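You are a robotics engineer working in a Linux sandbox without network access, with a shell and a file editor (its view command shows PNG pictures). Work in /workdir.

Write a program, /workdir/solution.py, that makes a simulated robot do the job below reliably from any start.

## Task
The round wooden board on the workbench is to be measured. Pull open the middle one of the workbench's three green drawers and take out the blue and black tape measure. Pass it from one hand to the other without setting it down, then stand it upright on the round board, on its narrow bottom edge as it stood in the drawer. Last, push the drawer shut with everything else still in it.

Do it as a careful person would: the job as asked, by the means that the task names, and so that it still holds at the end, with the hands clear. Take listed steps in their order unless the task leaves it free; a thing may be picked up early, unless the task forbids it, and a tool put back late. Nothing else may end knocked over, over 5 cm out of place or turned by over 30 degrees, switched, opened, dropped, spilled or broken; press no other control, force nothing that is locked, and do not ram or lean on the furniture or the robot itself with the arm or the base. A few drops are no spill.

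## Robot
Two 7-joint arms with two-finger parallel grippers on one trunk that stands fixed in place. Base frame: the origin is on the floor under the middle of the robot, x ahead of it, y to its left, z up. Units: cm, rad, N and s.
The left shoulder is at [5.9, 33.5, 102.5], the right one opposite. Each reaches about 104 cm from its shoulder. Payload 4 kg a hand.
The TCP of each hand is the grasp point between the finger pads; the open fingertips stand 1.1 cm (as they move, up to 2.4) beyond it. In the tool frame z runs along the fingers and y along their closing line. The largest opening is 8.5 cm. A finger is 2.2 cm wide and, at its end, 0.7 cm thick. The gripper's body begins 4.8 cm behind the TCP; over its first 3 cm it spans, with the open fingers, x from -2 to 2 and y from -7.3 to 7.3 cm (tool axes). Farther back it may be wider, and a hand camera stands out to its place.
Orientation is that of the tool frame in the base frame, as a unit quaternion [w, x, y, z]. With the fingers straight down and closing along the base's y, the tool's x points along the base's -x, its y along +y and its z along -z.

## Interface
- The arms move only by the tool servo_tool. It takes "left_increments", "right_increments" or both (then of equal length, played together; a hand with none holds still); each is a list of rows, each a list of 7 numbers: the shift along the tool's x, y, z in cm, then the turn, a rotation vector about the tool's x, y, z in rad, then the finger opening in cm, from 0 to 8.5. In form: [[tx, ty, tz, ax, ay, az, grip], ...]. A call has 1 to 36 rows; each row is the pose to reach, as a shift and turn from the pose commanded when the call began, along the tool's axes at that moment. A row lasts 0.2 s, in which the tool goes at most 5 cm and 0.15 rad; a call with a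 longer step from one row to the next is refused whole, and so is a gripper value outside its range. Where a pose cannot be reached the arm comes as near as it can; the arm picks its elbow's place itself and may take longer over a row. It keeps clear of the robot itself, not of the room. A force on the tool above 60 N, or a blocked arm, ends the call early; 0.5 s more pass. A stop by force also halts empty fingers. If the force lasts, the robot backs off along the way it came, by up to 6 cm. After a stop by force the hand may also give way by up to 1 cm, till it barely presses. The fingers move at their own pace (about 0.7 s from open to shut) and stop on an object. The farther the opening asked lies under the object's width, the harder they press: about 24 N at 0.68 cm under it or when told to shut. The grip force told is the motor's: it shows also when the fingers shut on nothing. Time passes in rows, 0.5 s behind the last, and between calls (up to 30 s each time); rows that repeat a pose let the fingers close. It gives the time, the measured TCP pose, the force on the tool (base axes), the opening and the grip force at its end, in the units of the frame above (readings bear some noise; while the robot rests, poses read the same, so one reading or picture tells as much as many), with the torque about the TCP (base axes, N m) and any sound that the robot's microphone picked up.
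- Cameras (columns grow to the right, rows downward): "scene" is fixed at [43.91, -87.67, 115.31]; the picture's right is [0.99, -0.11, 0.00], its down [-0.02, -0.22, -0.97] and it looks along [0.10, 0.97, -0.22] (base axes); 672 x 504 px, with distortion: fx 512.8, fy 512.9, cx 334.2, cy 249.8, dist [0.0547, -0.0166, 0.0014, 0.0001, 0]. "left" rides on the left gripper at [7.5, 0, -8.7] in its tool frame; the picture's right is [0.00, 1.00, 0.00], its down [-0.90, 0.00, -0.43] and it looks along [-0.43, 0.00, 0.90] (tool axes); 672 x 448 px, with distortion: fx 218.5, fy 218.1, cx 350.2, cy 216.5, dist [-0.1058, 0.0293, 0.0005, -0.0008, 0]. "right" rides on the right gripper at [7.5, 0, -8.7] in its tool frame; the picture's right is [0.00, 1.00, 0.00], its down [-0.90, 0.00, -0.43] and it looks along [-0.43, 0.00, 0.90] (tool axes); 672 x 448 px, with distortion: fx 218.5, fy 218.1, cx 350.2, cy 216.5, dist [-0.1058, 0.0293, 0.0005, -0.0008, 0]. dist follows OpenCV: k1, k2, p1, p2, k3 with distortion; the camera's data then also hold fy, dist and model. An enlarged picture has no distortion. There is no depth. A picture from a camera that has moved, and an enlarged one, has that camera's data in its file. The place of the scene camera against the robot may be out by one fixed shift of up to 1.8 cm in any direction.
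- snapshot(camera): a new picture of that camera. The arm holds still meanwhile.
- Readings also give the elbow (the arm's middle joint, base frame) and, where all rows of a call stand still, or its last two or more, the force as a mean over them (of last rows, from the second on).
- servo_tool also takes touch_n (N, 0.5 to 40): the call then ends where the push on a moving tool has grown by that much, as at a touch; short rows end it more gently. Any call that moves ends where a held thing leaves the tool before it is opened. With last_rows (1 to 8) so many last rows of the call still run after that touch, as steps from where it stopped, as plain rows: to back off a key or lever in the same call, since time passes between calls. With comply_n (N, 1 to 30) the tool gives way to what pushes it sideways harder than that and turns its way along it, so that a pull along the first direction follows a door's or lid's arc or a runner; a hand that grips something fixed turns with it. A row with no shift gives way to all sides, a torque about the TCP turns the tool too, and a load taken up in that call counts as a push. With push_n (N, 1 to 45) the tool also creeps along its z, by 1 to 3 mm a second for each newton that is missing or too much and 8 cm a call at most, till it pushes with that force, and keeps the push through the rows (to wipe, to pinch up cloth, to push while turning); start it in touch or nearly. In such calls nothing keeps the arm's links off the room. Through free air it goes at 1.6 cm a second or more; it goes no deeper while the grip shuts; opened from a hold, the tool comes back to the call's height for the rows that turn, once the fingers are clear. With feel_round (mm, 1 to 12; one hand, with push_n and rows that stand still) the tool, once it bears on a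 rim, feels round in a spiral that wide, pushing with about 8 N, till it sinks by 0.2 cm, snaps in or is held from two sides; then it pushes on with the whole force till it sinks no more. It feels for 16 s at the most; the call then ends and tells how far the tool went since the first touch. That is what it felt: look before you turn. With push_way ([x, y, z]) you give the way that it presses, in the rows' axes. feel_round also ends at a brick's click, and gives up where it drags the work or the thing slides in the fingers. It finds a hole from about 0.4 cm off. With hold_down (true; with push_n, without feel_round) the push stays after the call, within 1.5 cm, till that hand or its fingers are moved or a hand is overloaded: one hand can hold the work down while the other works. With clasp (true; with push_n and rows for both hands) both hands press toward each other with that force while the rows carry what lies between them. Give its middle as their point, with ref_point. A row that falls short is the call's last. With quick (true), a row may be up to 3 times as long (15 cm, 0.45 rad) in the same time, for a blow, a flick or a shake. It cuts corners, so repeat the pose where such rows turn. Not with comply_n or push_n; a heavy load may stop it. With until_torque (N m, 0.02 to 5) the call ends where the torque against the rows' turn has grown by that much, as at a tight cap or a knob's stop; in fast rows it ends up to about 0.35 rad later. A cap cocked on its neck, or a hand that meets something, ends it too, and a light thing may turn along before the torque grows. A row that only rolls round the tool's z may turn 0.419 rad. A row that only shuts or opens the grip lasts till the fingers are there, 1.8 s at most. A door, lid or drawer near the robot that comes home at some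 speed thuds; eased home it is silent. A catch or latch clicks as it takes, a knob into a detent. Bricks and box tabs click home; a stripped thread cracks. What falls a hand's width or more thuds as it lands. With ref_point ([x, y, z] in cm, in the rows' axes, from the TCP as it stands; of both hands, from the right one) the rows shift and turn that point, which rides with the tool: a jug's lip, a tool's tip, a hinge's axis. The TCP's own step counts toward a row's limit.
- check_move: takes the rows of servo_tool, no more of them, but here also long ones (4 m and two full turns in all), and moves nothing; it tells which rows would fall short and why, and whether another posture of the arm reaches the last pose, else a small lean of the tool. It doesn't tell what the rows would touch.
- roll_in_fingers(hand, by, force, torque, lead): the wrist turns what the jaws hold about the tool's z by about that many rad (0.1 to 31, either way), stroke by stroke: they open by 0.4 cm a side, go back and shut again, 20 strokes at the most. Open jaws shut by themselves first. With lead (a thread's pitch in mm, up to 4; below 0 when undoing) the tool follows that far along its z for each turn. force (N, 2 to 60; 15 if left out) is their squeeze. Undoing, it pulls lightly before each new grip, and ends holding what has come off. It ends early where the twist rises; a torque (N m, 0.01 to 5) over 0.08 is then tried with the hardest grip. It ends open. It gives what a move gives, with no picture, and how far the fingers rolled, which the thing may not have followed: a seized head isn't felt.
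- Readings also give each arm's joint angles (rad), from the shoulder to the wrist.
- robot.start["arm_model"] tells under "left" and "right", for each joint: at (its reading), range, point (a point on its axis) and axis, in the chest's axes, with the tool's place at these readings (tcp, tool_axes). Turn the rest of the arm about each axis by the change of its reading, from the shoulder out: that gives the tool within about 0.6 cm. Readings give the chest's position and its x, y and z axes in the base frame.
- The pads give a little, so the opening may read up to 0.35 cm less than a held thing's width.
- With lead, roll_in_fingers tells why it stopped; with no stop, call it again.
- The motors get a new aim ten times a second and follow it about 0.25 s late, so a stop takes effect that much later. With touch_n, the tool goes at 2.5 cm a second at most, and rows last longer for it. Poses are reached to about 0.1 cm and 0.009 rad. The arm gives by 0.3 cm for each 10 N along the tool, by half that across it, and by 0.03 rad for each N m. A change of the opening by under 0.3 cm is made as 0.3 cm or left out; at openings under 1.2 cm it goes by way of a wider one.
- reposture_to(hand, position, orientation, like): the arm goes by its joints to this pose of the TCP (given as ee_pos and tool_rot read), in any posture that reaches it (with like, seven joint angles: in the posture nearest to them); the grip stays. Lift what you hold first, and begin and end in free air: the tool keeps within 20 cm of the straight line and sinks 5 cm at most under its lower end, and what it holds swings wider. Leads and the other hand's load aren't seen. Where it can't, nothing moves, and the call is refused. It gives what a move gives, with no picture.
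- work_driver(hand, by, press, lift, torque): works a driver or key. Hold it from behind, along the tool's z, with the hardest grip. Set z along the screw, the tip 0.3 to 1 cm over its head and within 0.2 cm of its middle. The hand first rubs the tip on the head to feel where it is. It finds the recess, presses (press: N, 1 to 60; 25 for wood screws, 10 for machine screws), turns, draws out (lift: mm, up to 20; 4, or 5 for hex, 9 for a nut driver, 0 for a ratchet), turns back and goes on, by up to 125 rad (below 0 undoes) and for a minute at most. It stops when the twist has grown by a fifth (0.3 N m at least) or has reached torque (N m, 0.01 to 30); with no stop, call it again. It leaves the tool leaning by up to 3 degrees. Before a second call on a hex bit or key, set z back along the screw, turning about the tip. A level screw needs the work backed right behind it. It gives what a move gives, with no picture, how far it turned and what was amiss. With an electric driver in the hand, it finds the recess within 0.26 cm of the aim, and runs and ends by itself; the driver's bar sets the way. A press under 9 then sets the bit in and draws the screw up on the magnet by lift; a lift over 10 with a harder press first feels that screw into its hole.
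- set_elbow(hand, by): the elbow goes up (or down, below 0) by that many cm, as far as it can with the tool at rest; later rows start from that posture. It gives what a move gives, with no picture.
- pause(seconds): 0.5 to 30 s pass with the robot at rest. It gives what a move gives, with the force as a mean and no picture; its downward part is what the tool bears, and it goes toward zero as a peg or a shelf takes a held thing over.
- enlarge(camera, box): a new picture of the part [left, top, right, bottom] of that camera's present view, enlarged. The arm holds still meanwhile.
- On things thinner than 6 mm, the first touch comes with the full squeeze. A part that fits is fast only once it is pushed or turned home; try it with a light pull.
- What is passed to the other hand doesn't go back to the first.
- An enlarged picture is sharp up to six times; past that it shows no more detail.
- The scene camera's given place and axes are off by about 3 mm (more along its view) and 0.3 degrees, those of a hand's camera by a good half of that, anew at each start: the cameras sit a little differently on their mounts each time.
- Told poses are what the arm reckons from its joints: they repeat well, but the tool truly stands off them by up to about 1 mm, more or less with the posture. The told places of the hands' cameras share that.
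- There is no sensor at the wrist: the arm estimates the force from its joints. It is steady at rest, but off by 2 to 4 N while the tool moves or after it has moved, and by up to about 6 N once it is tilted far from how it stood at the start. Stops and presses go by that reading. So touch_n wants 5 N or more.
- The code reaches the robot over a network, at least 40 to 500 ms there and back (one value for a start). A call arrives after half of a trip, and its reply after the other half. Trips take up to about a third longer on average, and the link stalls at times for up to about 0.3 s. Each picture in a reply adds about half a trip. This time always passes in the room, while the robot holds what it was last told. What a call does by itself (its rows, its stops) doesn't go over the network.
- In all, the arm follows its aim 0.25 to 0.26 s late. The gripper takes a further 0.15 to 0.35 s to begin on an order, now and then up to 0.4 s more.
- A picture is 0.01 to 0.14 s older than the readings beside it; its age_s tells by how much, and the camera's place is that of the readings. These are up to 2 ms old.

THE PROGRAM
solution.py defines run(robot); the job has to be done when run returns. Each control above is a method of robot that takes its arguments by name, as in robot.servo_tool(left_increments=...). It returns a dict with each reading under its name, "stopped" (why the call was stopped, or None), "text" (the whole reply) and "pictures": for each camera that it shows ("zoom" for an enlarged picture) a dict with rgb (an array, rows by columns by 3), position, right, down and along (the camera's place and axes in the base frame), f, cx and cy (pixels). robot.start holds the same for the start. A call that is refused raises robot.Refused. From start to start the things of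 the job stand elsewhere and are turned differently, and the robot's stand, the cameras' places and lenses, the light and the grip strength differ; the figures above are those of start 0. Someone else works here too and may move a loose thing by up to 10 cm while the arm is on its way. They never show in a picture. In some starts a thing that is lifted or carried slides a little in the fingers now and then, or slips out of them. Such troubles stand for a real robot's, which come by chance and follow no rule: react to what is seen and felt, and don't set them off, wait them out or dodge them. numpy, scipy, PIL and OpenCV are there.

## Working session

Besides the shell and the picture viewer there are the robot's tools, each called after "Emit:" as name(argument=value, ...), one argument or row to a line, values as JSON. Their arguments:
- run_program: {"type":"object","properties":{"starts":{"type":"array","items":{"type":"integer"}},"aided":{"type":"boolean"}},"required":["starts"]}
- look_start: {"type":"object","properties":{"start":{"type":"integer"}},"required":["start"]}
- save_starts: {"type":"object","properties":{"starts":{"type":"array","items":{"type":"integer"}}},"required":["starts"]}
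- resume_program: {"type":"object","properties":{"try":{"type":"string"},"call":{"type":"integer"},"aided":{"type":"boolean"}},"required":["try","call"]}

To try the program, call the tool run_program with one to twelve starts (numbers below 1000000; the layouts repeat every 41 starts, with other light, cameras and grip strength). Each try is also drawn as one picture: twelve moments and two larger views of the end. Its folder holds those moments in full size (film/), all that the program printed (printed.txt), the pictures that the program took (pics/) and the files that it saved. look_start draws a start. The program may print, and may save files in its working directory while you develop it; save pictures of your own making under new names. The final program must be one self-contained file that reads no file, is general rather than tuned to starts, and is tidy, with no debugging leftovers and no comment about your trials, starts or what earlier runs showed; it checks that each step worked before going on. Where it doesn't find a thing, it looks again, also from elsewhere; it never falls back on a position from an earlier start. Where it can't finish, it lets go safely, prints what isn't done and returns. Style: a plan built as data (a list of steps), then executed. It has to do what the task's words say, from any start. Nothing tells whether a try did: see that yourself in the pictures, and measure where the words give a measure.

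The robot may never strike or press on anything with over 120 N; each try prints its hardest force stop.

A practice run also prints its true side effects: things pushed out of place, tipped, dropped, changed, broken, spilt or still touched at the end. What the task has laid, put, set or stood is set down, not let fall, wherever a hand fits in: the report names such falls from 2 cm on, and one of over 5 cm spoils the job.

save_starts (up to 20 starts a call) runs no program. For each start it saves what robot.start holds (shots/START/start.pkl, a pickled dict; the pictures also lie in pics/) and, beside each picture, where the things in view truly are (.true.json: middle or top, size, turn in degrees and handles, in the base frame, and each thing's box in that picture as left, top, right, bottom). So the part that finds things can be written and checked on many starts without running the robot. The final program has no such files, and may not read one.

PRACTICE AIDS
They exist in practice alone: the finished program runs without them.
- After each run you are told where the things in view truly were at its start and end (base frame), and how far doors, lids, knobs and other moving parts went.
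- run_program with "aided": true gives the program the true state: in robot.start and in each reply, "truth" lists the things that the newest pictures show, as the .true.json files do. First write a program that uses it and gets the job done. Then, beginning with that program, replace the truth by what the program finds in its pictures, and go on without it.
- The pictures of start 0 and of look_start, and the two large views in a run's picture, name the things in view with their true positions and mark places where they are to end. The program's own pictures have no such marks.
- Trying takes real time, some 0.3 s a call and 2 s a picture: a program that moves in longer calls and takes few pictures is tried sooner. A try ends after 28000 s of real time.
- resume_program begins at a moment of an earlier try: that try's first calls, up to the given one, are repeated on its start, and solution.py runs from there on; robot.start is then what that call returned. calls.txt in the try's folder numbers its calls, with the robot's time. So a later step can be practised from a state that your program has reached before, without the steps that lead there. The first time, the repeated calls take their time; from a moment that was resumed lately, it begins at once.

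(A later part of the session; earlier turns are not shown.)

```bash
cd /workdir; ls; ls dev; wc -l dev/*.py; cat dev/a_head.py dev/b_shapes.py
```

```text
dev
m.png
mont.py
pics
prog.py
runs
shots
solution.py
start0
summ.py
t.py
t10.py
t2.py
t3.py
t4.py
t5.py
t6.py
t7.py
t8.py
t9.py
a_head.py
all.sh
b_shapes.py
bak1
base.py
bot.py
build.sh
c_vision.py
d_body.py
dev.sh
drop.py
e1.py
e2.py
e_job.py
ed.py
inj.sh
inject.py
kin.py
mock.py
off.py
tapes.json
trailer.py
viz.py
   192 dev/a_head.py
    81 dev/b_shapes.py
    36 dev/base.py
    35 dev/bot.py
   325 dev/c_vision.py
   201 dev/d_body.py
    75 dev/drop.py
    74 dev/e1.py
    22 dev/e2.py
   677 dev/e_job.py
    10 dev/ed.py
    31 dev/inject.py
    19 dev/kin.py
    71 dev/mock.py
    33 dev/off.py
   115 dev/trailer.py
    37 dev/viz.py
  2034 total
"""Take the tape measure from the middle drawer, pass it to the other hand, stand it on the round board, shut the drawer.

Lengths are in cm. The bench frame has its origin on the floor under the shut middle drawer's handle, x into the
bench and y along it to the left. The tape frame has its origin in the middle of the reel, x toward the blade's hook,
y across the case and z up.
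"""
from collections import namedtuple
from contextlib import suppress
from functools import lru_cache
from itertools import product

import cv2
import numpy as np
from scipy.ndimage import map_coordinates
from scipy.optimize import minimize
from scipy.spatial import ConvexHull
from scipy.spatial.distance import cdist
from scipy.spatial.transform import Rotation

HANDS = ("left", "right")
OTHER = {"left": "right", "right": "left"}
X, Y, Z = np.eye(3)


class Failed(Exception):
    """A step that could not be done."""


class Blocked(Failed):
    """There is no clear way for an arm."""


class Moved(Failed):
    """A thing is no longer where it was seen."""


# ---------------------------------------------------------------- poses (4 x 4 matrices)

def unit(v):
    v = np.asarray(v, float)
    return v / np.linalg.norm(v, axis=-1, keepdims=True)


def pose(position=(0, 0, 0), axes=None):
    T = np.eye(4)
    T[:3, 3] = position
    if axes is not None:
        T[:3, :3] = axes
    return T


def turn(axis, degrees):
    return pose(axes=Rotation.from_rotvec(np.radians(degrees) * np.asarray(axis, float)).as_matrix())


def aimed(position, z, x):
    """The pose with this z axis and its x axis as near to the given one as it can be."""
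    z = unit(z)
    x = unit(np.asarray(x, float) - z * np.dot(x, z))
    return pose(position, np.column_stack([x, np.cross(z, x), z]))


def flat(x, y, heading, z=0.0):
    return pose((x, y, z)) @ turn(Z, heading)


def heading_of(v):
    return float(np.degrees(np.arctan2(v[1], v[0])))


def inv(T):
    return np.linalg.inv(T)


def carry(T, points):
    return np.asarray(points, float) @ np.swapaxes(T[..., :3, :3], -1, -2) + (
        T[:3, 3] if T.ndim == 2 else T[..., None, :3, 3])


def backed(T, distance):
    return T @ pose((0, 0, -distance))


def raised(T, height):
    return pose((0, 0, height)) @ T


def as_row(T):
    """The shift and the rotation vector of one pose or of many."""
    return np.concatenate([T[..., :3, 3], Rotation.from_matrix(T[..., :3, :3]).as_rotvec()], -1)


def from_rows(rows):
    T = np.tile(np.eye(4), (len(rows), 1, 1))
    T[:, :3, 3], T[:, :3, :3] = rows[:, :3], Rotation.from_rotvec(rows[:, 3:]).as_matrix()
    return T


def gap(A, B):
    """Distance and angle (rad) between two poses."""
    return np.linalg.norm(as_row(inv(A) @ B).reshape(2, 3), axis=1)


def level_distance(a, b):
    return np.linalg.norm(np.subtract(a, b)[..., :2], axis=-1)


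def box_distance(points, boxes):
    """Signed distance of points (..., 3) to the nearest of the boxes, each given as (low corner, high corner)."""
    nearest = np.full(points.shape[:-1], np.inf)
    for low, high in boxes:
        d = np.maximum(np.subtract(low, points), points - high)
        nearest = np.minimum(nearest, np.linalg.norm(np.maximum(d, 0), axis=-1) + np.minimum(d.max(-1), 0))
    return nearest


# ---------------------------------------------------------------- the arms

ARM_BALLS = 11
HAND_BALLS = np.array([(0, 0, -10), (0, 4, -6), (0, -4, -6), (0, 3, -0.5), (0, -3, -0.5), (7, 0, -10.5), (5, 0, -15)])
BALL_RADII = np.array([5.2] * ARM_BALLS + [4.5, 3.5, 3.5, 3, 3, 3, 4.5])


class Arm:
    """The kinematics of one arm, worked out for many postures at once."""

    def __init__(self, start, hand):
        model = start["arm_model"][hand]
        chest = pose(start["chest position"], np.array(start["chest axes"]).T)
        self.low, self.high = np.array(model["range"]).T
        self.points = carry(chest, model["point"])
        self.axes = unit(np.array(model["axis"]) @ chest[:3, :3].T)
        self.tool = chest @ aimed(model["tcp"], model["tool_axes"][2], model["tool_axes"][0])
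        self.tool, self.points, self.axes = (a[0] for a in self.forward(-np.array([model["at"]])))
        self.signs = np.sign(self.axes.sum(1))
        self.shoulder = self.points[1]
        self.upper, self.fore = np.linalg.norm(self.points[[3, 5]] - self.points[[1, 3]], axis=1)
        self.hand = np.linalg.norm(self.tool[:3, 3] - self.points[5])

    def forward(self, q):
        """Tool poses, joint places and joint axes for the joint angles q (n, 7)."""
        T = np.tile(np.eye(4), (len(q), 1, 1))
        points, axes = np.empty((2, len(q), 7, 3))
        for i, (point, axis) in enumerate(zip(self.points, self.axes)):
            R = T[:, :3, :3]
            points[:, i], axes[:, i] = R @ point + T[:, :3, 3], R @ axis
            K = np.cross(np.eye(3), axis)
            angle = q[:, i, None, None]
            T[:, :3, :3] = R @ (np.eye(3) + np.sin(angle) * K + (1 - np.cos(angle)) * (K @ K))
            T[:, :3, 3] = points[:, i] - T[:, :3, :3] @ point
        return T @ self.tool, points, axes

    def approach(self, q, goals, rounds):
        """Move each posture toward its goal pose with the least joint motion; also gives the miss that is left (m, rad)."""
        for left in range(rounds, -1, -1):
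            T, points, axes = self.forward(q)
            D = goals[:, :3, :3] @ T[:, :3, :3].transpose(0, 2, 1)
            twist = np.column_stack([D[:, 2, 1] - D[:, 1, 2], D[:, 0, 2] - D[:, 2, 0], D[:, 1, 0] - D[:, 0, 1]]) / 2
            miss = np.hstack([(goals[:, :3, 3] - T[:, :3, 3]) / 100, twist])
            if not left:
                return q, np.linalg.norm(miss, axis=1)
            Jt = np.concatenate([np.cross(axes, T[:, None, :3, 3] - points) / 100, axes], 2)
            step = (Jt @ np.linalg.solve(Jt.transpose(0, 2, 1) @ Jt + 1e-4 * np.eye(6), miss[..., None]))[..., 0]
            q = q + step / np.maximum(1, np.abs(step).max(1, keepdims=True) / 0.5)

    def postures(self, goal, swivels=np.arange(-75, 76, 15)):
        """Postures that reach a pose with the elbow swung by these angles from its highest place, wrist either way."""
        line = goal[:3, 3] - goal[:3, 2] * self.hand - self.shoulder
        span = np.linalg.norm(line)
        if not abs(self.upper - self.fore) + 5 < span < self.upper + self.fore - 0.5:
            return np.empty((0, 7))
        lift = np.arccos((self.upper ** 2 + span ** 2 - self.fore ** 2) / (2 * self.upper * span))
        bend = np.arccos((span ** 2 - self.upper ** 2 - self.fore ** 2) / (2 * self.upper * self.fore))
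        base = Rotation.from_matrix(aimed((0, 0, 0), line, -Z)[:3, :3])
        upper = base * Rotation.from_euler("ZY", [(np.radians(s), -lift) for s in swivels])
        fore = upper * Rotation.from_euler("Y", bend)
        wrist = (fore.inv() * Rotation.from_matrix(goal[:3, :3] @ self.tool[:3, :3].T)).as_euler("ZYZ")
        arm = np.column_stack([upper.as_euler("ZYZ"), np.full(len(swivels), bend)])
        q = np.vstack([np.hstack([arm, wrist]), np.hstack([arm, wrist * (1, -1, 1) + (np.pi, 0, np.pi)])]) * self.signs
        q, miss = self.approach((q + np.pi) % (2 * np.pi) - np.pi, np.tile(goal, (len(q), 1, 1)), 4)
        return q[(miss < 2e-3) & (self.slack(q) > 0.05)]

    def slack(self, q):
        return np.minimum(q - self.low, self.high - q).min(-1)

    def balls(self, q):
        """The middles of balls that cover the arm and the hand."""
        T, points, _ = self.forward(q)
        shoulder, elbow, wrist, palm = points[:, 1], points[:, 3], points[:, 5], carry(T, [(0, 0, -17)])[:, 0]
        links = [np.linspace(shoulder, elbow, 6, axis=1)[:, 2:], np.linspace(elbow, wrist, 6, axis=1)[:, 1:],
                 np.linspace(wrist, palm, 3, axis=1)[:, 1:]]
        return np.concatenate([*links, carry(T, HAND_BALLS)], 1)


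# ---------------------------------------------------------------- shapes of the furniture, the hands and the tape measure

BENCH_TOP, BENCH_EDGE, BENCH_HALF = 85.0, 0.7, 65.0
HANDLE_HEIGHT, HANDLE_SPACING = 72.5, 37.2
DRAWER_FLOOR, DRAWER_RIM, PANEL_TOP, PANEL_MIDDLE = 68.6, 77.3, 80.0, 4.3
BOARD_RADIUS, BOARD_TOP = 9.9, 87.0
BOARD_STRIP = ((-9.7, -2.6, BENCH_TOP), (9.7, 2.6, BOARD_TOP))
BENCH = [((BENCH_EDGE, -BENCH_HALF, 81), (70, BENCH_HALF, BENCH_TOP)), ((3.4, -58, 0), (70, 58, 81))]
DRAWER_RIMS = [((3.4, -18.5, 75.5), (5.2, 18.5, PANEL_TOP)), ((5.2, -17.1, 75.5), (6.2, 17.1, DRAWER_RIM)),
               ((5.2, 15.9, 75.5), (38, 17.1, DRAWER_RIM)), ((5.2, -17.1, 75.5), (38, -15.9, DRAWER_RIM))]
DRAWER_FRONT = np.vstack([np.linspace((3.4, -18.5, 70), (3.4, 18.5, 70), 20), [(0, -5.5, 70), (0, 5.5, 70)]])
DRAWER_BULK = ((-0.6, -18.5, 66), (38, 18.5, PANEL_TOP))
DRAWER_CONTENTS = ((6.2, -15.9, DRAWER_FLOOR), (38, 15.9, 72.0))
BENCH_CLUTTER = [((18, -BENCH_HALF, BENCH_TOP), (70, -33, 94)), ((24, 10, BENCH_TOP), (70, BENCH_HALF, 93)),
                 ((9, -33, BENCH_TOP), (52, 10, BOARD_TOP)), ((52, -BENCH_HALF, BENCH_TOP), (70, BENCH_HALF, 102))]
NEIGHBOURS = [((-90, 69, 0), (70, 130, 121)), ((-130, -170, 0), (70, -112, 190))]
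TRUNK = [((-16, -45, 0), (16, 45, 74)), ((-9, -3, 74), (-3, 3, 175)),
         ((1.4, 29, 74), (10.4, 38, 98)), ((1.4, -38, 74), (10.4, -29, 98))]

CAMERA = aimed((7.5, 0, -8.7), (-0.431, 0, 0.902), Y)
FINGERTIP = 2.3
TAPE_WIDTH, TAPE_LENGTH, TAPE_FOOT, REEL_RADIUS = 3.2, 7.15, 3.4, 2.7
TAPE_OUTLINE = [(-3.1, -3.4), (3.4, -3.4), (3.7, -3.1), (3.7, -0.8), (3.4, 0.8), (2.95, 2.0), (2.1, 2.8), (1.2, 3.2),
                (0, 3.3), (-1.1, 3.1), (-2.15, 2.5), (-2.95, 1.6), (-3.35, 0.3), (-3.45, -0.9), (-3.45, -3.0)]


def prism(outline, axis, low, high):
    """The corners of a convex outline drawn out along one axis."""
    return np.vstack([np.insert(np.array(outline, float), axis, end, axis=1) for end in (low, high)])


def rectangle(left, right, bottom, top):
    return [(left, bottom), (right, bottom), (right, top), (left, top)]


def circle(radius, corners):
    angles = np.arange(corners) * 2 * np.pi / corners
    return radius * np.column_stack([np.cos(angles), np.sin(angles)])


class Solid:
    """A body made of prisms, with points along all their edges."""

    def __init__(self, parts):
        self.parts = parts
        self.planes = [np.unique(ConvexHull(part).equations.round(5), axis=0) for part in parts]
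        edges = []
        for part in parts:
            near, far = np.split(part, 2)
            edges += [*zip(near, far), *zip(near, np.roll(near, 1, 0)), *zip(far, np.roll(far, 1, 0))]
        self.points = np.vstack([np.linspace(a, b, int(np.linalg.norm(b - a) / 0.45) + 1, endpoint=False)
                                 for a, b in edges])

    def distance(self, points):
        return np.min([(points @ planes[:, :3].T + planes[:, 3]).max(-1) for planes in self.planes], axis=0)


@lru_cache(maxsize=None)
def fingers(opening):
    """The two fingers with their links, in the tool frame."""
    y = opening / 2
    z = np.sqrt(5.75 ** 2 - (y - 0.57) ** 2) - 4.4
    knuckle = (6.2 + 0.17 * y, -6.9 - 0.45 * y)
    parts = [prism([(y, z + 1.05), (y + 0.65, z + 1.05), (y + 1.1, z + 0.3), (y + 1.1, z - 2.7), (y, z - 2.7)], 0, -1.15, 1.15),
             prism([(y, z - 2.7), (y + 1.15, z - 2.7), (y + 2.95, z - 3.7), (y + 3.2, z - 4.5), (y, z - 4.5)], 0, -1.55, 1.55),
             prism([(y, z - 4.5), (y + 3.2, z - 4.5), knuckle, (knuckle[0] - 0.4, -9.5), (0.8, -9.5), (0.8, -7.5)], 0, -1.95, 1.95)]
    return Solid(parts + [part * (1, -1, 1) for part in parts])


PALM = Solid([prism([(-2.2, -4.8), (2.2, -4.8), (4.0, -8), (3.7, -10.2), (-3.7, -10.2), (-4.0, -8)], 0, -1.5, 1.5),
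              prism(circle(3.9, 10), 2, -22, -10.2),
              prism(rectangle(-5.3, -3.1, -12.1, -8.3), 1, -1.7, 1.7),
              prism([(6.35, -9.4), (8.7, -8.4), (9.75, -10.6), (7.6, -11.6), (3.5, -12.8), (3.5, -11.4)], 1, -1.3, 1.3),
              prism(rectangle(3.3, 7.8, -16.6, -13.8), 1, -4.5, 4.5)])

CASE = prism(TAPE_OUTLINE, 1, -1.4, 1.4)
REELS = {side: prism(circle(REEL_RADIUS, 20), 1, 1.4 * side, 1.55 * side) for side in (-1, 1)}
BADGES = {-1: prism(rectangle(-2.0, 2.0, -1.2, 1.15), 1, -1.55, -1.56), 1: prism(rectangle(-1.1, 1.1, -2.1, 2.3), 1, 1.6, 1.65)}
BUTTON = prism([(1.45, 3.1), (1.6, 3.4), (2.05, 3.35), (2.9, 2.5), (2.85, 2.15)], 1, -0.65, 0.65)
```

```bash
cd /workdir; cat dev/c_vision.py
```

```text
# ---------------------------------------------------------------- seeing

class View:
    """A picture with its camera, the warmth that wood has for that camera, and the mask of what is not hidden."""

    def __init__(self, picture, camera, wood):
        self.rgb, self.camera, self.wood = picture["rgb"].astype(np.float32), camera, wood
        self.place = np.array(picture["position"], float)
        self.axes = np.array([picture["right"], picture["down"], picture["along"]], float)
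        self.focal = np.array([picture["f"], picture.get("fy", picture["f"])], float)
        self.centre = np.array([picture["cx"], picture["cy"]], float)
        self.lens = np.array(picture.get("dist", np.zeros(5)), float)
        self.clear = np.ones(self.rgb.shape[:2], np.float32)

    def hide(self, bodies):
        """Leave out what lies behind convex bodies, each given by its corners."""
        hidden = np.zeros_like(self.clear)
        for corners in bodies:
            pixels = self.pixels(corners)
            pixels = pixels[np.isfinite(pixels[:, 0])]
            if len(pixels) > 2:
                fill(hidden, pixels, 1)
        self.clear *= 1 - cv2.dilate(hidden, np.ones((5, 5), np.uint8))
        return self

    def pixels(self, points):
        local = (points - self.place) @ self.axes.T
        ahead = local[..., 2] > 0.3 * np.linalg.norm(local, axis=-1)
        x, y = np.moveaxis(local[..., :2] / np.where(ahead, local[..., 2], np.nan)[..., None], -1, 0)
        k1, k2, p1, p2, k3 = self.lens
        r = x * x + y * y
        radial = 1 + r * (k1 + r * (k2 + r * k3))
        bent = np.stack([x * radial + 2 * p1 * x * y + p2 * (r + 2 * x * x),
                         y * radial + 2 * p2 * x * y + p1 * (r + 2 * y * y)], -1)
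        return bent * self.focal + self.centre

    def at_height(self, pixel, height):
        """Where the ray through a pixel meets a level plane."""
        matrix = np.array([[self.focal[0], 0, self.centre[0]], [0, self.focal[1], self.centre[1]], [0, 0, 1]])
        straight = cv2.undistortPoints(np.array([[pixel]], float), matrix, self.lens)[0, 0]
        ray = np.append(straight, 1) @ self.axes
        return self.place + ray * (height - self.place[2]) / min(ray[2], -1e-3)

    def sample(self, layer, points):
        """The values of an image layer at points in space; nan where they are out of sight."""
        where = np.nan_to_num(np.moveaxis(self.pixels(points), -1, 0)[::-1], nan=-9)
        return np.where(map_coordinates(self.clear, where, order=1) > 0.99, map_coordinates(layer, where, order=1), np.nan)

    def smooth(self, sigma):
        return np.moveaxis(cv2.GaussianBlur(self.rgb, (0, 0), sigma), -1, 0)

    def warmth(self):
        red, _, blue = self.smooth(0.7)
        return np.log((red + 6) / (blue + 6))

    def tones(self):
        """Warmth (0 for wood, about -0.4 for grey, lower for blue) and lightness (1 for lit wood) of each pixel."""
        warmth, light = self.warmth(), self.smooth(0.7).sum(0)
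        wood = np.percentile(warmth[light >= np.percentile(light, 75)], 65)
        if self.wood is not None:
            wood = np.clip(wood, self.wood - 0.02, self.wood + 0.12)
        return warmth - wood, light / np.percentile(light, 90)


def fill(image, pixels, value):
    hull = cv2.convexHull(np.round(np.clip(pixels, -2000, 3000) * 16).astype(np.int32))
    cv2.fillConvexPoly(image, hull, value, cv2.LINE_8, 4)


def ramp(values, low, high):
    return np.clip((values - low) / (high - low), 0, 1)


def climb(score, steps, evaluations=250):
    """The offsets from zero that give the best score, and that score."""
    steps = np.array(steps, float)
    best = np.zeros(len(steps))
    for size in (1.0, 0.4):
        found = minimize(lambda x: -score(x * steps), best, method="Nelder-Mead",
                         options={"initial_simplex": best + size * np.eye(len(steps) + 1, len(steps), -1),
                                  "maxfev": evaluations // 2, "xatol": 0.02, "fatol": np.inf})
        best = found.x
    return best * steps, -found.fun


def level_grid(xs, ys, height):
    return np.stack(np.broadcast_arrays(xs[:, None], ys[None, :], height), -1).astype(float)


def sight_bench(views):
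    """A rough bench frame from the outline of its bright wooden top, or None."""
    cells = np.arange(-150.0, 151.0)
    votes = []
    for view in views:
        red, green, blue = view.smooth(1.5)
        warmth = view.sample((red + green) / 2 - blue, level_grid(cells, cells, BENCH_TOP))
        near = np.linalg.norm(level_grid(cells, cells, BENCH_TOP) - view.place, axis=-1) < 4 * (view.place[2] - BENCH_TOP)
        wood = np.percentile(((red + green) / 2 - blue)[view.clear > 0], 95)
        votes.append(np.where(near, np.nan_to_num(2 * ramp(warmth, 0.45 * wood, 0.7 * wood) - 1), 0))
    seen = np.clip(np.sum(votes, 0), -1, 1).astype(np.float32)
    half, deep, rim = int(BENCH_HALF), 18, 12
    outline = -np.ones((rim + deep, 2 * (half + rim)), np.float32)
    outline[rim:, rim:-rim] = 1
    best, frame = 0.25 * outline.size, None
    for heading in np.arange(-100, 101, 1.5):
        turned = cv2.warpAffine(seen, cv2.getRotationMatrix2D((150, 150), -heading, 1), seen.shape)
        match = cv2.matchTemplate(turned[155:], outline, cv2.TM_CCORR)
        row, column = np.unravel_index(match.argmax(), match.shape)
        if match[row, column] > best:
            best = match[row, column]
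            frame = turn(Z, heading) @ pose((row + 4.5 + rim - BENCH_EDGE, column - 150.5 + rim + half, 0))
    return frame


def bench_warmth(view, bench):
    """The warmth of the bench top in a picture; None if too little of it shows."""
    values = view.sample(view.warmth(), carry(bench, level_grid(np.arange(3, 30), np.arange(-60, 60), BENCH_TOP)))
    return np.nanmedian(values) if np.isfinite(values).sum() > 200 else None


def marks(start, end, bright_side=(0, 0, 0)):
    """Points along an edge with its bright side, or along a bright bar: rows of point, direction and bright side."""
    points = np.linspace(start, end, int(np.clip(np.linalg.norm(np.subtract(end, start)) * 2, 5, 50)))
    return np.stack(np.broadcast_arrays(points, unit(np.subtract(end, start)), np.array(bright_side, float)), 1)


def handle_marks(y):
    return np.vstack([marks((0, y - 4.5, HANDLE_HEIGHT), (0, y + 4.5, HANDLE_HEIGHT))]
                     + [marks((0.8, y + end, HANDLE_HEIGHT), (3, y + end, HANDLE_HEIGHT))[k:k + 1].repeat(2, 0)
                        for end in (-5.4, 5.4) for k in range(5)])


HANDLE_MARKS = [handle_marks(y) for y in (0, -HANDLE_SPACING, HANDLE_SPACING)]
BENCH_MARKS = np.vstack([marks((BENCH_EDGE, -55, BENCH_TOP), (BENCH_EDGE, 55, BENCH_TOP), X), *HANDLE_MARKS])
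DRAWER_MARKS = np.vstack([HANDLE_MARKS[0], marks((3.4, -17, PANEL_TOP), (3.4, 17, PANEL_TOP), X),
                          marks((6, 17.1, DRAWER_RIM), (19, 17.1, DRAWER_RIM), -Y),
                          marks((6, -17.1, DRAWER_RIM), (19, -17.1, DRAWER_RIM), Y)])


def contrast(view, light, frame, rows, width):
    """How well the marks, placed by a frame, stand out in a picture: 0 to 1 for each, nan where unseen."""
    points = carry(frame, rows[:, 0])
    along, bright = rows[:, 1] @ frame[:3, :3].T, rows[:, 2] @ frame[:3, :3].T
    across = unit(np.cross(along, points - view.place))
    bar = ~bright.any(1)
    across *= np.where(bar, 0.7 + width, width * np.sign((across * bright).sum(1)))[:, None]
    middle, ahead, behind = view.sample(light, np.stack([points, points + across, points - across]))
    return np.tanh(np.where(bar, middle - np.maximum(ahead, behind), ahead - behind))


def log_light(view, sigma):
    return np.log(view.smooth(sigma).mean(0) + 8)


def fit_marks(views, frame, rows, span_x, span_y):
    """The frame near the given one that lays the marks best onto the pictures."""
    def score(lights, width, trial):
        return sum(np.nansum(contrast(view, light, trial, rows, width)) for view, light in zip(views, lights))

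    lights = [log_light(view, 1.5) for view in views]
    shifts = product(np.arange(-span_x, span_x + 0.1, 0.5), np.arange(-span_y, span_y + 0.1, 0.5))
    frame = max((frame @ flat(x, y, 0) for x, y in shifts), key=lambda trial: score(lights, 0.7, trial))
    for sigma, width, step in ((1.5, 0.7, 0.7), (0.8, 0.25, 0.2)):
        lights = [log_light(view, sigma) for view in views]
        frame = frame @ flat(*climb(lambda d: score(lights, width, frame @ flat(*d)), [step] * 3, 160)[0])
    return frame


def marks_show(views, frame, rows):
    """The mean contrast of the marks in the view that shows them best; 0 if none shows most of them."""
    values = [contrast(view, log_light(view, 0.8), frame, rows, 0.4) for view in views]
    return max([np.nanmean(v) for v in values if np.isfinite(v).mean() > 0.6], default=0.0)


def sight_board(view, bench, least_share, near=None):
    """The middle of the round board's top, found as a disc that is redder than the bench round it, or None."""
    cell = 0.4
    grid = carry(bench, level_grid(np.arange(-6, 72, cell), np.arange(-BENCH_HALF, BENCH_HALF, cell), BOARD_TOP))
    red, green, _ = view.smooth(0.8)
    warmth, light = view.tones()
    redness = view.sample(np.log((red + 6) / (green + 6)) - 0.25 * warmth, grid)
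    wooden = view.sample(ramp(warmth, -0.3, -0.15) * ramp(light, 0.35, 0.5), grid) > 0.9
    glaring = view.sample(red, grid) > 248
    if (wooden & ~glaring).sum() < 2000:
        return None
    redness -= np.median(redness[wooden & ~glaring])
    wooden &= redness < 0.2
    reach = int(13 / cell)
    radius = cell * np.hypot(*np.mgrid[-reach:reach + 1, -reach:reach + 1])
    zones = (radius < BOARD_RADIUS, (radius > BOARD_RADIUS) & (radius < 12.5))

    def shares(layer):
        return [cv2.filter2D(layer, -1, zone / zones[0].sum(), borderType=cv2.BORDER_CONSTANT) for zone in zones]

    best, middle = 0, None
    for level in (0.02, 0.035, 0.05, 0.07):
        known = wooden & (~glaring | (redness > level))
        inside_seen, around_seen = shares(known * 1.0)
        inside, around = shares(np.where(known, 2 * ramp(redness, 0.6 * level, 1.4 * level) - 1, 0))
        fits = (inside_seen > least_share) & (inside > 0.6 * inside_seen) & (around < -0.5 * around_seen)
        score = np.where(fits & (near is None or level_distance(grid, near) < 16), inside - 0.5 * around, 0)
        if score.max() > best:
            best, middle = score.max(), grid.reshape(-1, 3)[score.argmax()]
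    return middle


def blueness(view):
    return ramp(view.tones()[0], -0.55, -0.8)


class TapeMatch:
    """Scores poses of the tape measure by drawing it into a picture and comparing the colours."""

    def __init__(self, view, near):
        self.view = view
        middle = np.nan_to_num(view.pixels(near), nan=-999)
        reach = 9 * view.focal[0] / ((near - view.place) @ view.axes[2])
        size = np.array(view.clear.shape[::-1])
        self.corner, end = (np.clip(middle + side * abs(reach), 0, size).astype(int) for side in (-1, 1))
        self.window = np.s_[self.corner[1]:end[1], self.corner[0]:end[0]]
        self.scale = 200 / max(2 * abs(reach), 1)
        warmth, light = view.tones()
        is_blue = blueness(view)
        other = np.maximum(ramp(warmth, -0.28, -0.14) * ramp(light, 0.22, 0.36), ramp(light, 0.85, 1.0)) * (1 - is_blue)
        dark = 1 - is_blue - other
        gains = [dark - other - is_blue, 3 * is_blue - other, 1 - 2 * is_blue, is_blue, np.ones_like(dark)]
        self.empty = min(end - self.corner) < 8
        if not self.empty:
            self.case, self.blue, self.badge, self.is_blue, self.clear = (
                cv2.resize((gain * view.clear)[self.window], None, fx=self.scale, fy=self.scale,
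                           interpolation=cv2.INTER_AREA if self.scale < 1 else cv2.INTER_LINEAR) for gain in gains)

    def draw(self, T):
        """An image of the tape measure at a pose: 1 for the case, 2 for blue parts, 3 for the label or the clip."""
        eye = carry(inv(T), self.view.place)
        side = 1 if eye[1] > 0 else -1
        parts = [(REELS[-side], 2), (CASE, 1)]
        parts.insert(2 if (eye - BUTTON.mean(0)) @ (0.65, 0, 0.76) > 0 else 0, (BUTTON, 2))
        parts += [(REELS[side], 2), (BADGES[side], 3)] if abs(eye[1]) > 1.55 else []
        parts.insert(0, (REELS[side], 2))
        image = np.zeros(self.case.shape, np.uint8)
        pixels = self.view.pixels(carry(T, np.vstack([corners for corners, _ in parts])))
        pixels = np.nan_to_num((pixels - self.corner + 0.5) * self.scale - 0.5, nan=-99)
        for corners, kind in parts:
            fill(image, pixels[:len(corners)], kind)
            pixels = pixels[len(corners):]
        return image

    def score(self, T):
        if self.empty:
            return 0.0
        image = self.draw(T)
        return float(self.case[image == 1].sum() + self.blue[image == 2].sum() + 0.5 * self.badge[image == 3].sum())

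    def agreement(self, T):
        """The share of the drawn case that looks like it, and the overlap of drawn and seen blue."""
        if self.empty:
            return 0.0, 0.0
        image = self.draw(T)
        near = cv2.dilate(image, np.ones((15, 15), np.uint8)) > 0
        inner = (image == 1) & (cv2.erode(image, np.ones((9, 9), np.uint8)) > 0)
        case = (1 + self.case[inner].sum() / (self.clear[inner].sum() + 50)) / 2
        blue = 2 * self.is_blue[image == 2].sum() / (self.clear[image == 2].sum() + self.is_blue[near].sum() + 20)
        return float(case), float(blue)


def fit_resting(match, plane, T):
    """Shift and turn a tape measure, posed in the frame of the plane that it rests on, till it fits the picture best."""
    def moved(d):
        return plane @ pose(T[:3, 3] + (d[0], d[1], 0), turn(Z, d[2])[:3, :3] @ T[:3, :3])

    return moved(climb(lambda d: match.score(moved(d)), (0.5, 0.5, 8))[0])


def fit_held(views, tool, hold):
    """Slide and turn a held tape measure between the pads till it fits the pictures best; in the tool frame."""
    down = unit(tool[2, :3] * (-1, 0, -1))

    def moved(d):
        return pose(hold[:3, 3] + d[0] * down + d[1] * np.cross(down, Y), turn(Y, d[2])[:3, :3] @ hold[:3, :3])

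    def score(d):
        return sum(match.score(tool @ moved(d)) for match in matches) - 30 * np.sum(np.square(d / (1.5, 1, 10)))

    matches = [TapeMatch(view, (tool @ hold)[:3, 3]) for view in views]
    trials = product(np.arange(-3, 5.6, 0.5), np.arange(-2, 2.1, 0.5), np.arange(-48, 49, 12))
    rough = max(np.array(list(trials)), key=score)
    fitted = moved(rough + climb(lambda d: score(rough + d), (0.3, 0.3, 5))[0])
    return fitted if min(match.agreement(tool @ fitted)[0] for match in matches) > 0.75 else hold


RESTING = [(np.eye(4), TAPE_FOOT), (turn(X, 90), TAPE_WIDTH / 2), (turn(X, -90), TAPE_WIDTH / 2)]


def blue_spots(view, supports):
    """For each of the bluest things in a picture, the planes that it may rest on."""
    blue = cv2.GaussianBlur(blueness(view) * view.clear, (0, 0), view.focal[0] / 25)
    for _ in range(6):
        row, column = np.unravel_index(blue.argmax(), blue.shape)
        if blue[row, column] < 0.015:
            return
        cv2.circle(blue, (int(column), int(row)), int(view.focal[0] / 5), 0, -1)
        for level in (DRAWER_FLOOR, BENCH_TOP):
            yield [plane for plane in supports(view.at_height((column, row), level + 4)) if abs(plane[2, 3] - level) < 5]


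def sight_tape(view, supports, expected=None):
    """The pose of the tape measure at rest, or None; supports(point) gives the planes that it may rest on there."""
    shifts = list(product(np.linspace(-2.4, 2.4, 7), repeat=2))
    for planes in filter(None, ([] if expected is None else supports(expected), *blue_spots(view, supports))):
        match, fits = TapeMatch(view, carry(planes[0], 4 * Z)), []
        for plane, (attitude, height) in product(planes, RESTING):
            def score(T):
                return match.score(plane @ T)

            trials = [max((flat(x, y, heading, height) @ attitude for x, y in shifts), key=score)
                      for heading in range(0, 360, 20)]
            fits += [fit_resting(match, plane, T) for T in sorted(trials, key=score)[-5:]]
        T = max(fits, key=match.score)
        case, blue = match.agreement(T)
        if case > 0.75 and blue > 0.3 and supports(T[:3, 3]):
            return T
    return None
```

```bash
cd /workdir; cat dev/d_body.py
```

```text
# ---------------------------------------------------------------- moving

FREE, CARRYING, CAREFUL, FEELING = 3.5, 2.0, 0.8, 0.2  # cm a row
WIDE_OPEN, MOST_ROWS = 8.5, 36
MARGIN = 0.15  # share of a comfortable distance that is kept from obstacles and from the joints' ends

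Option = namedtuple("Option", "hand penalty poses detail", defaults=[None])
Route = namedtuple("Route", "cost option posture")


class Body:
    """The robot: its newest readings, its pictures, and moves that keep clear of the known obstacles."""

    def __init__(self, robot):
        self.robot, self.readings = robot, robot.start
        self.arms = {hand: Arm(robot.start, hand) for hand in HANDS}
        self.orders = dict.fromkeys(HANDS, WIDE_OPEN)
        self.aims = {hand: self.pose(hand) for hand in HANDS}
        self.obstacles = {"trunk": (np.eye(4), TRUNK)}
        self.wood = {}
        self.least_margin = MARGIN

    def pose(self, hand):
        axes = Rotation.from_quat(np.roll(self.readings[hand + "_tool_rot"], -1)).as_matrix()
        return pose(self.readings[hand + "_ee_pos"], axes)

    def joints(self, hand):
        return np.array([self.readings[hand + "_joint angles"]], float)

    def opening(self, hand):
        return self.readings[hand + "_gripper_width"]

    def view(self, picture, camera):
        parts = [carry(self.pose(hand), part) for hand in HANDS
                 for part in fingers(round(self.opening(hand), 1)).parts + PALM.parts[:1]]
        return View(picture, camera, self.wood.get(camera)).hide(parts)

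    def look(self, camera):
        return self.view(self.robot.snapshot(camera=camera)["pictures"][camera], camera)

    def look_closer(self, view, middle, radius):
        """An enlarged and newly exposed picture of a level circle; None if that is out of sight."""
        pixels = view.pixels(middle + np.insert(circle(radius, 24), 2, 0, axis=1))
        pixels = np.clip(pixels[np.isfinite(pixels[:, 0])], 0, view.clear.shape[::-1]).astype(int)
        if not len(pixels) or np.ptp(pixels, axis=0).min() < 60:
            return None
        box = [*pixels.min(0).tolist(), *pixels.max(0).tolist()]
        return self.view(self.robot.enlarge(camera=view.camera, box=box)["pictures"]["zoom"], view.camera)

    def servo(self, hand, rows, **more):
        rows = [[*map(float, row), float(self.orders[hand])] for row in rows]
        self.readings = self.robot.servo_tool(**{hand + "_increments": rows}, **more)

    def grip(self, hand, opening):
        """Open or shut the fingers; gives the opening that they reach."""
        self.orders[hand] = opening
        self.servo(hand, np.zeros((4, 6)))
        return self.opening(hand)

    def probe(self, hand, goal, pace, **more):
        """Go straight toward a pose till something stops the hand; gives the distance that is left."""
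        for _ in range(3):
            way = as_row(inv(self.aims[hand]) @ goal)
            count = int(max(np.linalg.norm(way[:3]) / pace, np.linalg.norm(way[3:]) / min(0.13, 0.06 * pace))) + 1
            self.servo(hand, np.outer(np.arange(1, count + 1)[:MOST_ROWS] / count, way), **more)
            self.aims[hand] = self.pose(hand)
            if self.readings["stopped"] or count <= MOST_ROWS:
                break
        left = gap(self.pose(hand), goal)[0]
        # Rows count from the commanded pose, and a loaded arm stays a little behind it.
        if np.linalg.norm(self.readings[hand + "_force"]) > 6 and left < 1.2 and not self.readings["stopped"]:
            self.aims[hand] = goal
        return left

    def move(self, hand, goal, pace=FREE):
        if self.probe(hand, goal, pace) > 1.2 or gap(self.pose(hand), goal)[1] > 0.08:
            raise Failed(f"the {hand} hand did not get through: {self.readings['stopped'] or 'out of reach'}")

    def swing(self, hand, posture):
        """Go to a posture by the joints, in short stretches."""
        start = self.joints(hand)[0]
        for q in np.linspace(start, posture, int(np.abs(posture - start).max() / 1.3) + 2)[1:]:
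            T = self.arms[hand].forward(q[None])[0][0]
            self.readings = self.robot.reposture_to(
                hand=hand, position=T[:3, 3].tolist(), like=q.tolist(),
                orientation=np.roll(Rotation.from_matrix(T[:3, :3]).as_quat(), 1).tolist())
            self.aims[hand] = self.pose(hand)
            if self.readings["stopped"] or np.abs(self.joints(hand) - q).max() > 0.4:
                raise Failed(f"the {hand} arm did not take the posture asked")

    def leaned_back(self, hand, T, degrees):
        """A tool pose with the wrist leaned toward the shoulder, which lengthens the reach."""
        across = unit(np.cross(T[:3, 3] - self.arms[hand].shoulder, Z))
        return pose(T[:3, 3], (turn(across, degrees) @ T)[:3, :3])

    def clearance(self, hand, q, with_hand=False, with_other=True):
        """How far the arm in these postures is from the obstacles and from the other arm."""
        count = None if with_hand else ARM_BALLS
        balls = self.arms[hand].balls(q)[:, :count]
        room = [box_distance(carry(inv(frame), balls), boxes) for name, (frame, boxes) in self.obstacles.items()
                if with_hand or name != "drawer"]
        if with_other:
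            others = self.arms[OTHER[hand]].balls(self.joints(OTHER[hand]))[0]
            room.append((cdist(balls.reshape(-1, 3), others) - BALL_RADII).min(1).reshape(len(q), -1) - 1)
        return (np.min(room, 0) - BALL_RADII[:count]).min(1)

    def strain(self, hand, q, **checks):
        """What postures cost for being near an obstacle, a joint's end or full stretch; infinite if too near."""
        arm = self.arms[hand]
        margins = np.array([self.clearance(hand, q, **checks) / 8, arm.slack(q) / 0.4, (np.abs(q[:, 3]) - 0.2) / 0.6])
        cost = (4 * ramp(margins, 1, 0) ** 2 + 15 * ramp(margins, MARGIN, 0)).sum(0)
        cost += ramp(np.abs(q[:, 5]), 0.4, 0) + ramp(arm.forward(q)[1][:, 3, 2], 125, 90)
        return np.where(margins.min(0) > self.least_margin, cost, np.inf)

    def comfort(self, hand, goal):
        """The strain of the best posture for a pose, wherever the other arm may be."""
        q = self.arms[hand].postures(goal, (-50, -25, 0, 25, 50))
        return self.strain(hand, q, with_other=False).min() if len(q) else np.inf

    def trace(self, hand, q, starts, ends, **checks):
        """Follow straight ways as the servo would; gives the postures at their ends and the worst strain on each."""
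        ways = as_row(inv(starts) @ ends)
        count = int(max(np.linalg.norm(ways[:, :3], axis=1).max() / 5, np.linalg.norm(ways[:, 3:], axis=1).max() / 0.2)) + 1
        q, worst = q.copy(), np.zeros(len(q))
        for share in np.arange(1, count + 1) / count:
            live = np.isfinite(worst)
            if live.any():
                q[live], miss = self.arms[hand].approach(q[live], starts[live] @ from_rows(share * ways[live]), 2)
                worst[live] = np.maximum(worst[live], np.where(miss < 5e-3, self.strain(hand, q[live], **checks), np.inf))
        return q, worst

    def routes(self, hand, options, straight=False, with_other=True):
        """The ways to run through the options' poses, cheapest first; their first pose is in free air."""
        if not options:
            return []
        poses, now = np.array([option.poses for option in options]), self.joints(hand)
        owners = np.arange(len(options))
        q, cost = self.trace(hand, now.repeat(len(options), 0), np.array([self.pose(hand)] * len(options)), poses[:, 0],
                             with_hand=not straight, with_other=with_other)
        if not straight:
            found = [self.arms[hand].postures(first) for first in poses[:, 0]]
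            postures = np.vstack(found)
            swings = [self.strain(hand, now + share * (postures - now), with_hand=True, with_other=with_other)
                      for share in np.linspace(0.05, 1, 20) if len(postures)]
            owners = np.append(owners, np.repeat(owners, [len(each) for each in found]))
            q, cost = np.vstack([q, postures]), np.append(cost, np.max(swings, 0) + 1 if swings else [])
        cost = 0.3 * cost + 0.2 * np.abs(q - now).max(1) + np.array([option.penalty for option in options])[owners]
        kept = np.flatnonzero(np.isfinite(cost))
        ends, worst = q[kept], np.zeros(len(kept))
        for stretch in range(1, poses.shape[1]):
            if not len(kept):
                return []
            ends, strain = self.trace(hand, ends, *poses[owners[kept], stretch - 1:stretch + 1].swapaxes(0, 1),
                                      with_other=with_other)
            live = np.isfinite(strain)
            kept, ends, worst = kept[live], ends[live], np.maximum(worst, strain)[live]
        return sorted((Route(cost[k] + strain, options[owners[k]], q[k] if k >= len(options) else None)
                       for k, strain in zip(kept, worst)), key=lambda route: route.cost)

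    def choose(self, options, straight=False):
        """The routes of both hands through the options, cheapest first."""
        routes = [route for hand in HANDS
                  for route in self.routes(hand, [option for option in options if option.hand == hand], straight)]
        if not routes:
            raise Blocked("no clear way for the arm")
        return sorted(routes, key=lambda route: route.cost)

    def begin(self, options):
        """Take a hand to the first pose of the option that suits it best; gives that option."""
        for skipped in (0, 3, 6):
            _, option, posture = self.choose(options)[:skipped + 1][-1]
            with suppress(self.robot.Refused):
                if posture is None:
                    self.move(option.hand, option.poses[0])
                else:
                    self.swing(option.hand, posture)
                return option
        raise Blocked("the arm finds no way")

    def rise(self, hand):
        """Lift a hand straight up out of the drawer or off the bench."""
        for _ in range(4):
            if self.clearance(hand, self.joints(hand), with_hand=True, with_other=False)[0] > 1.5:
                return
            self.probe(hand, raised(self.pose(hand), 6), CARRYING)

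    def make_way(self, hand, places):
        """Rest a hand high up on its own side, away from these places."""
        def crowding(point):
            return 8 * ramp(level_distance(places, point).min(), 45, 15)

        self.rise(hand)
        if self.pose(hand)[2, 3] > 100 and crowding(self.pose(hand)[:3, 3]) < 1:
            return
        shoulder = self.arms[hand].shoulder
        rests = [flat(*shoulder[:2], np.sign(shoulder[1]) * outward) @ aimed((38, 0, 110), -Z, camera_side)
                 for outward in range(-20, 101, 20) for camera_side in (X, Y, -X, -Y)]
        self.orders[hand] = WIDE_OPEN
        self.begin([Option(hand, crowding(rest[:3, 3]), [rest]) for rest in rests])
```

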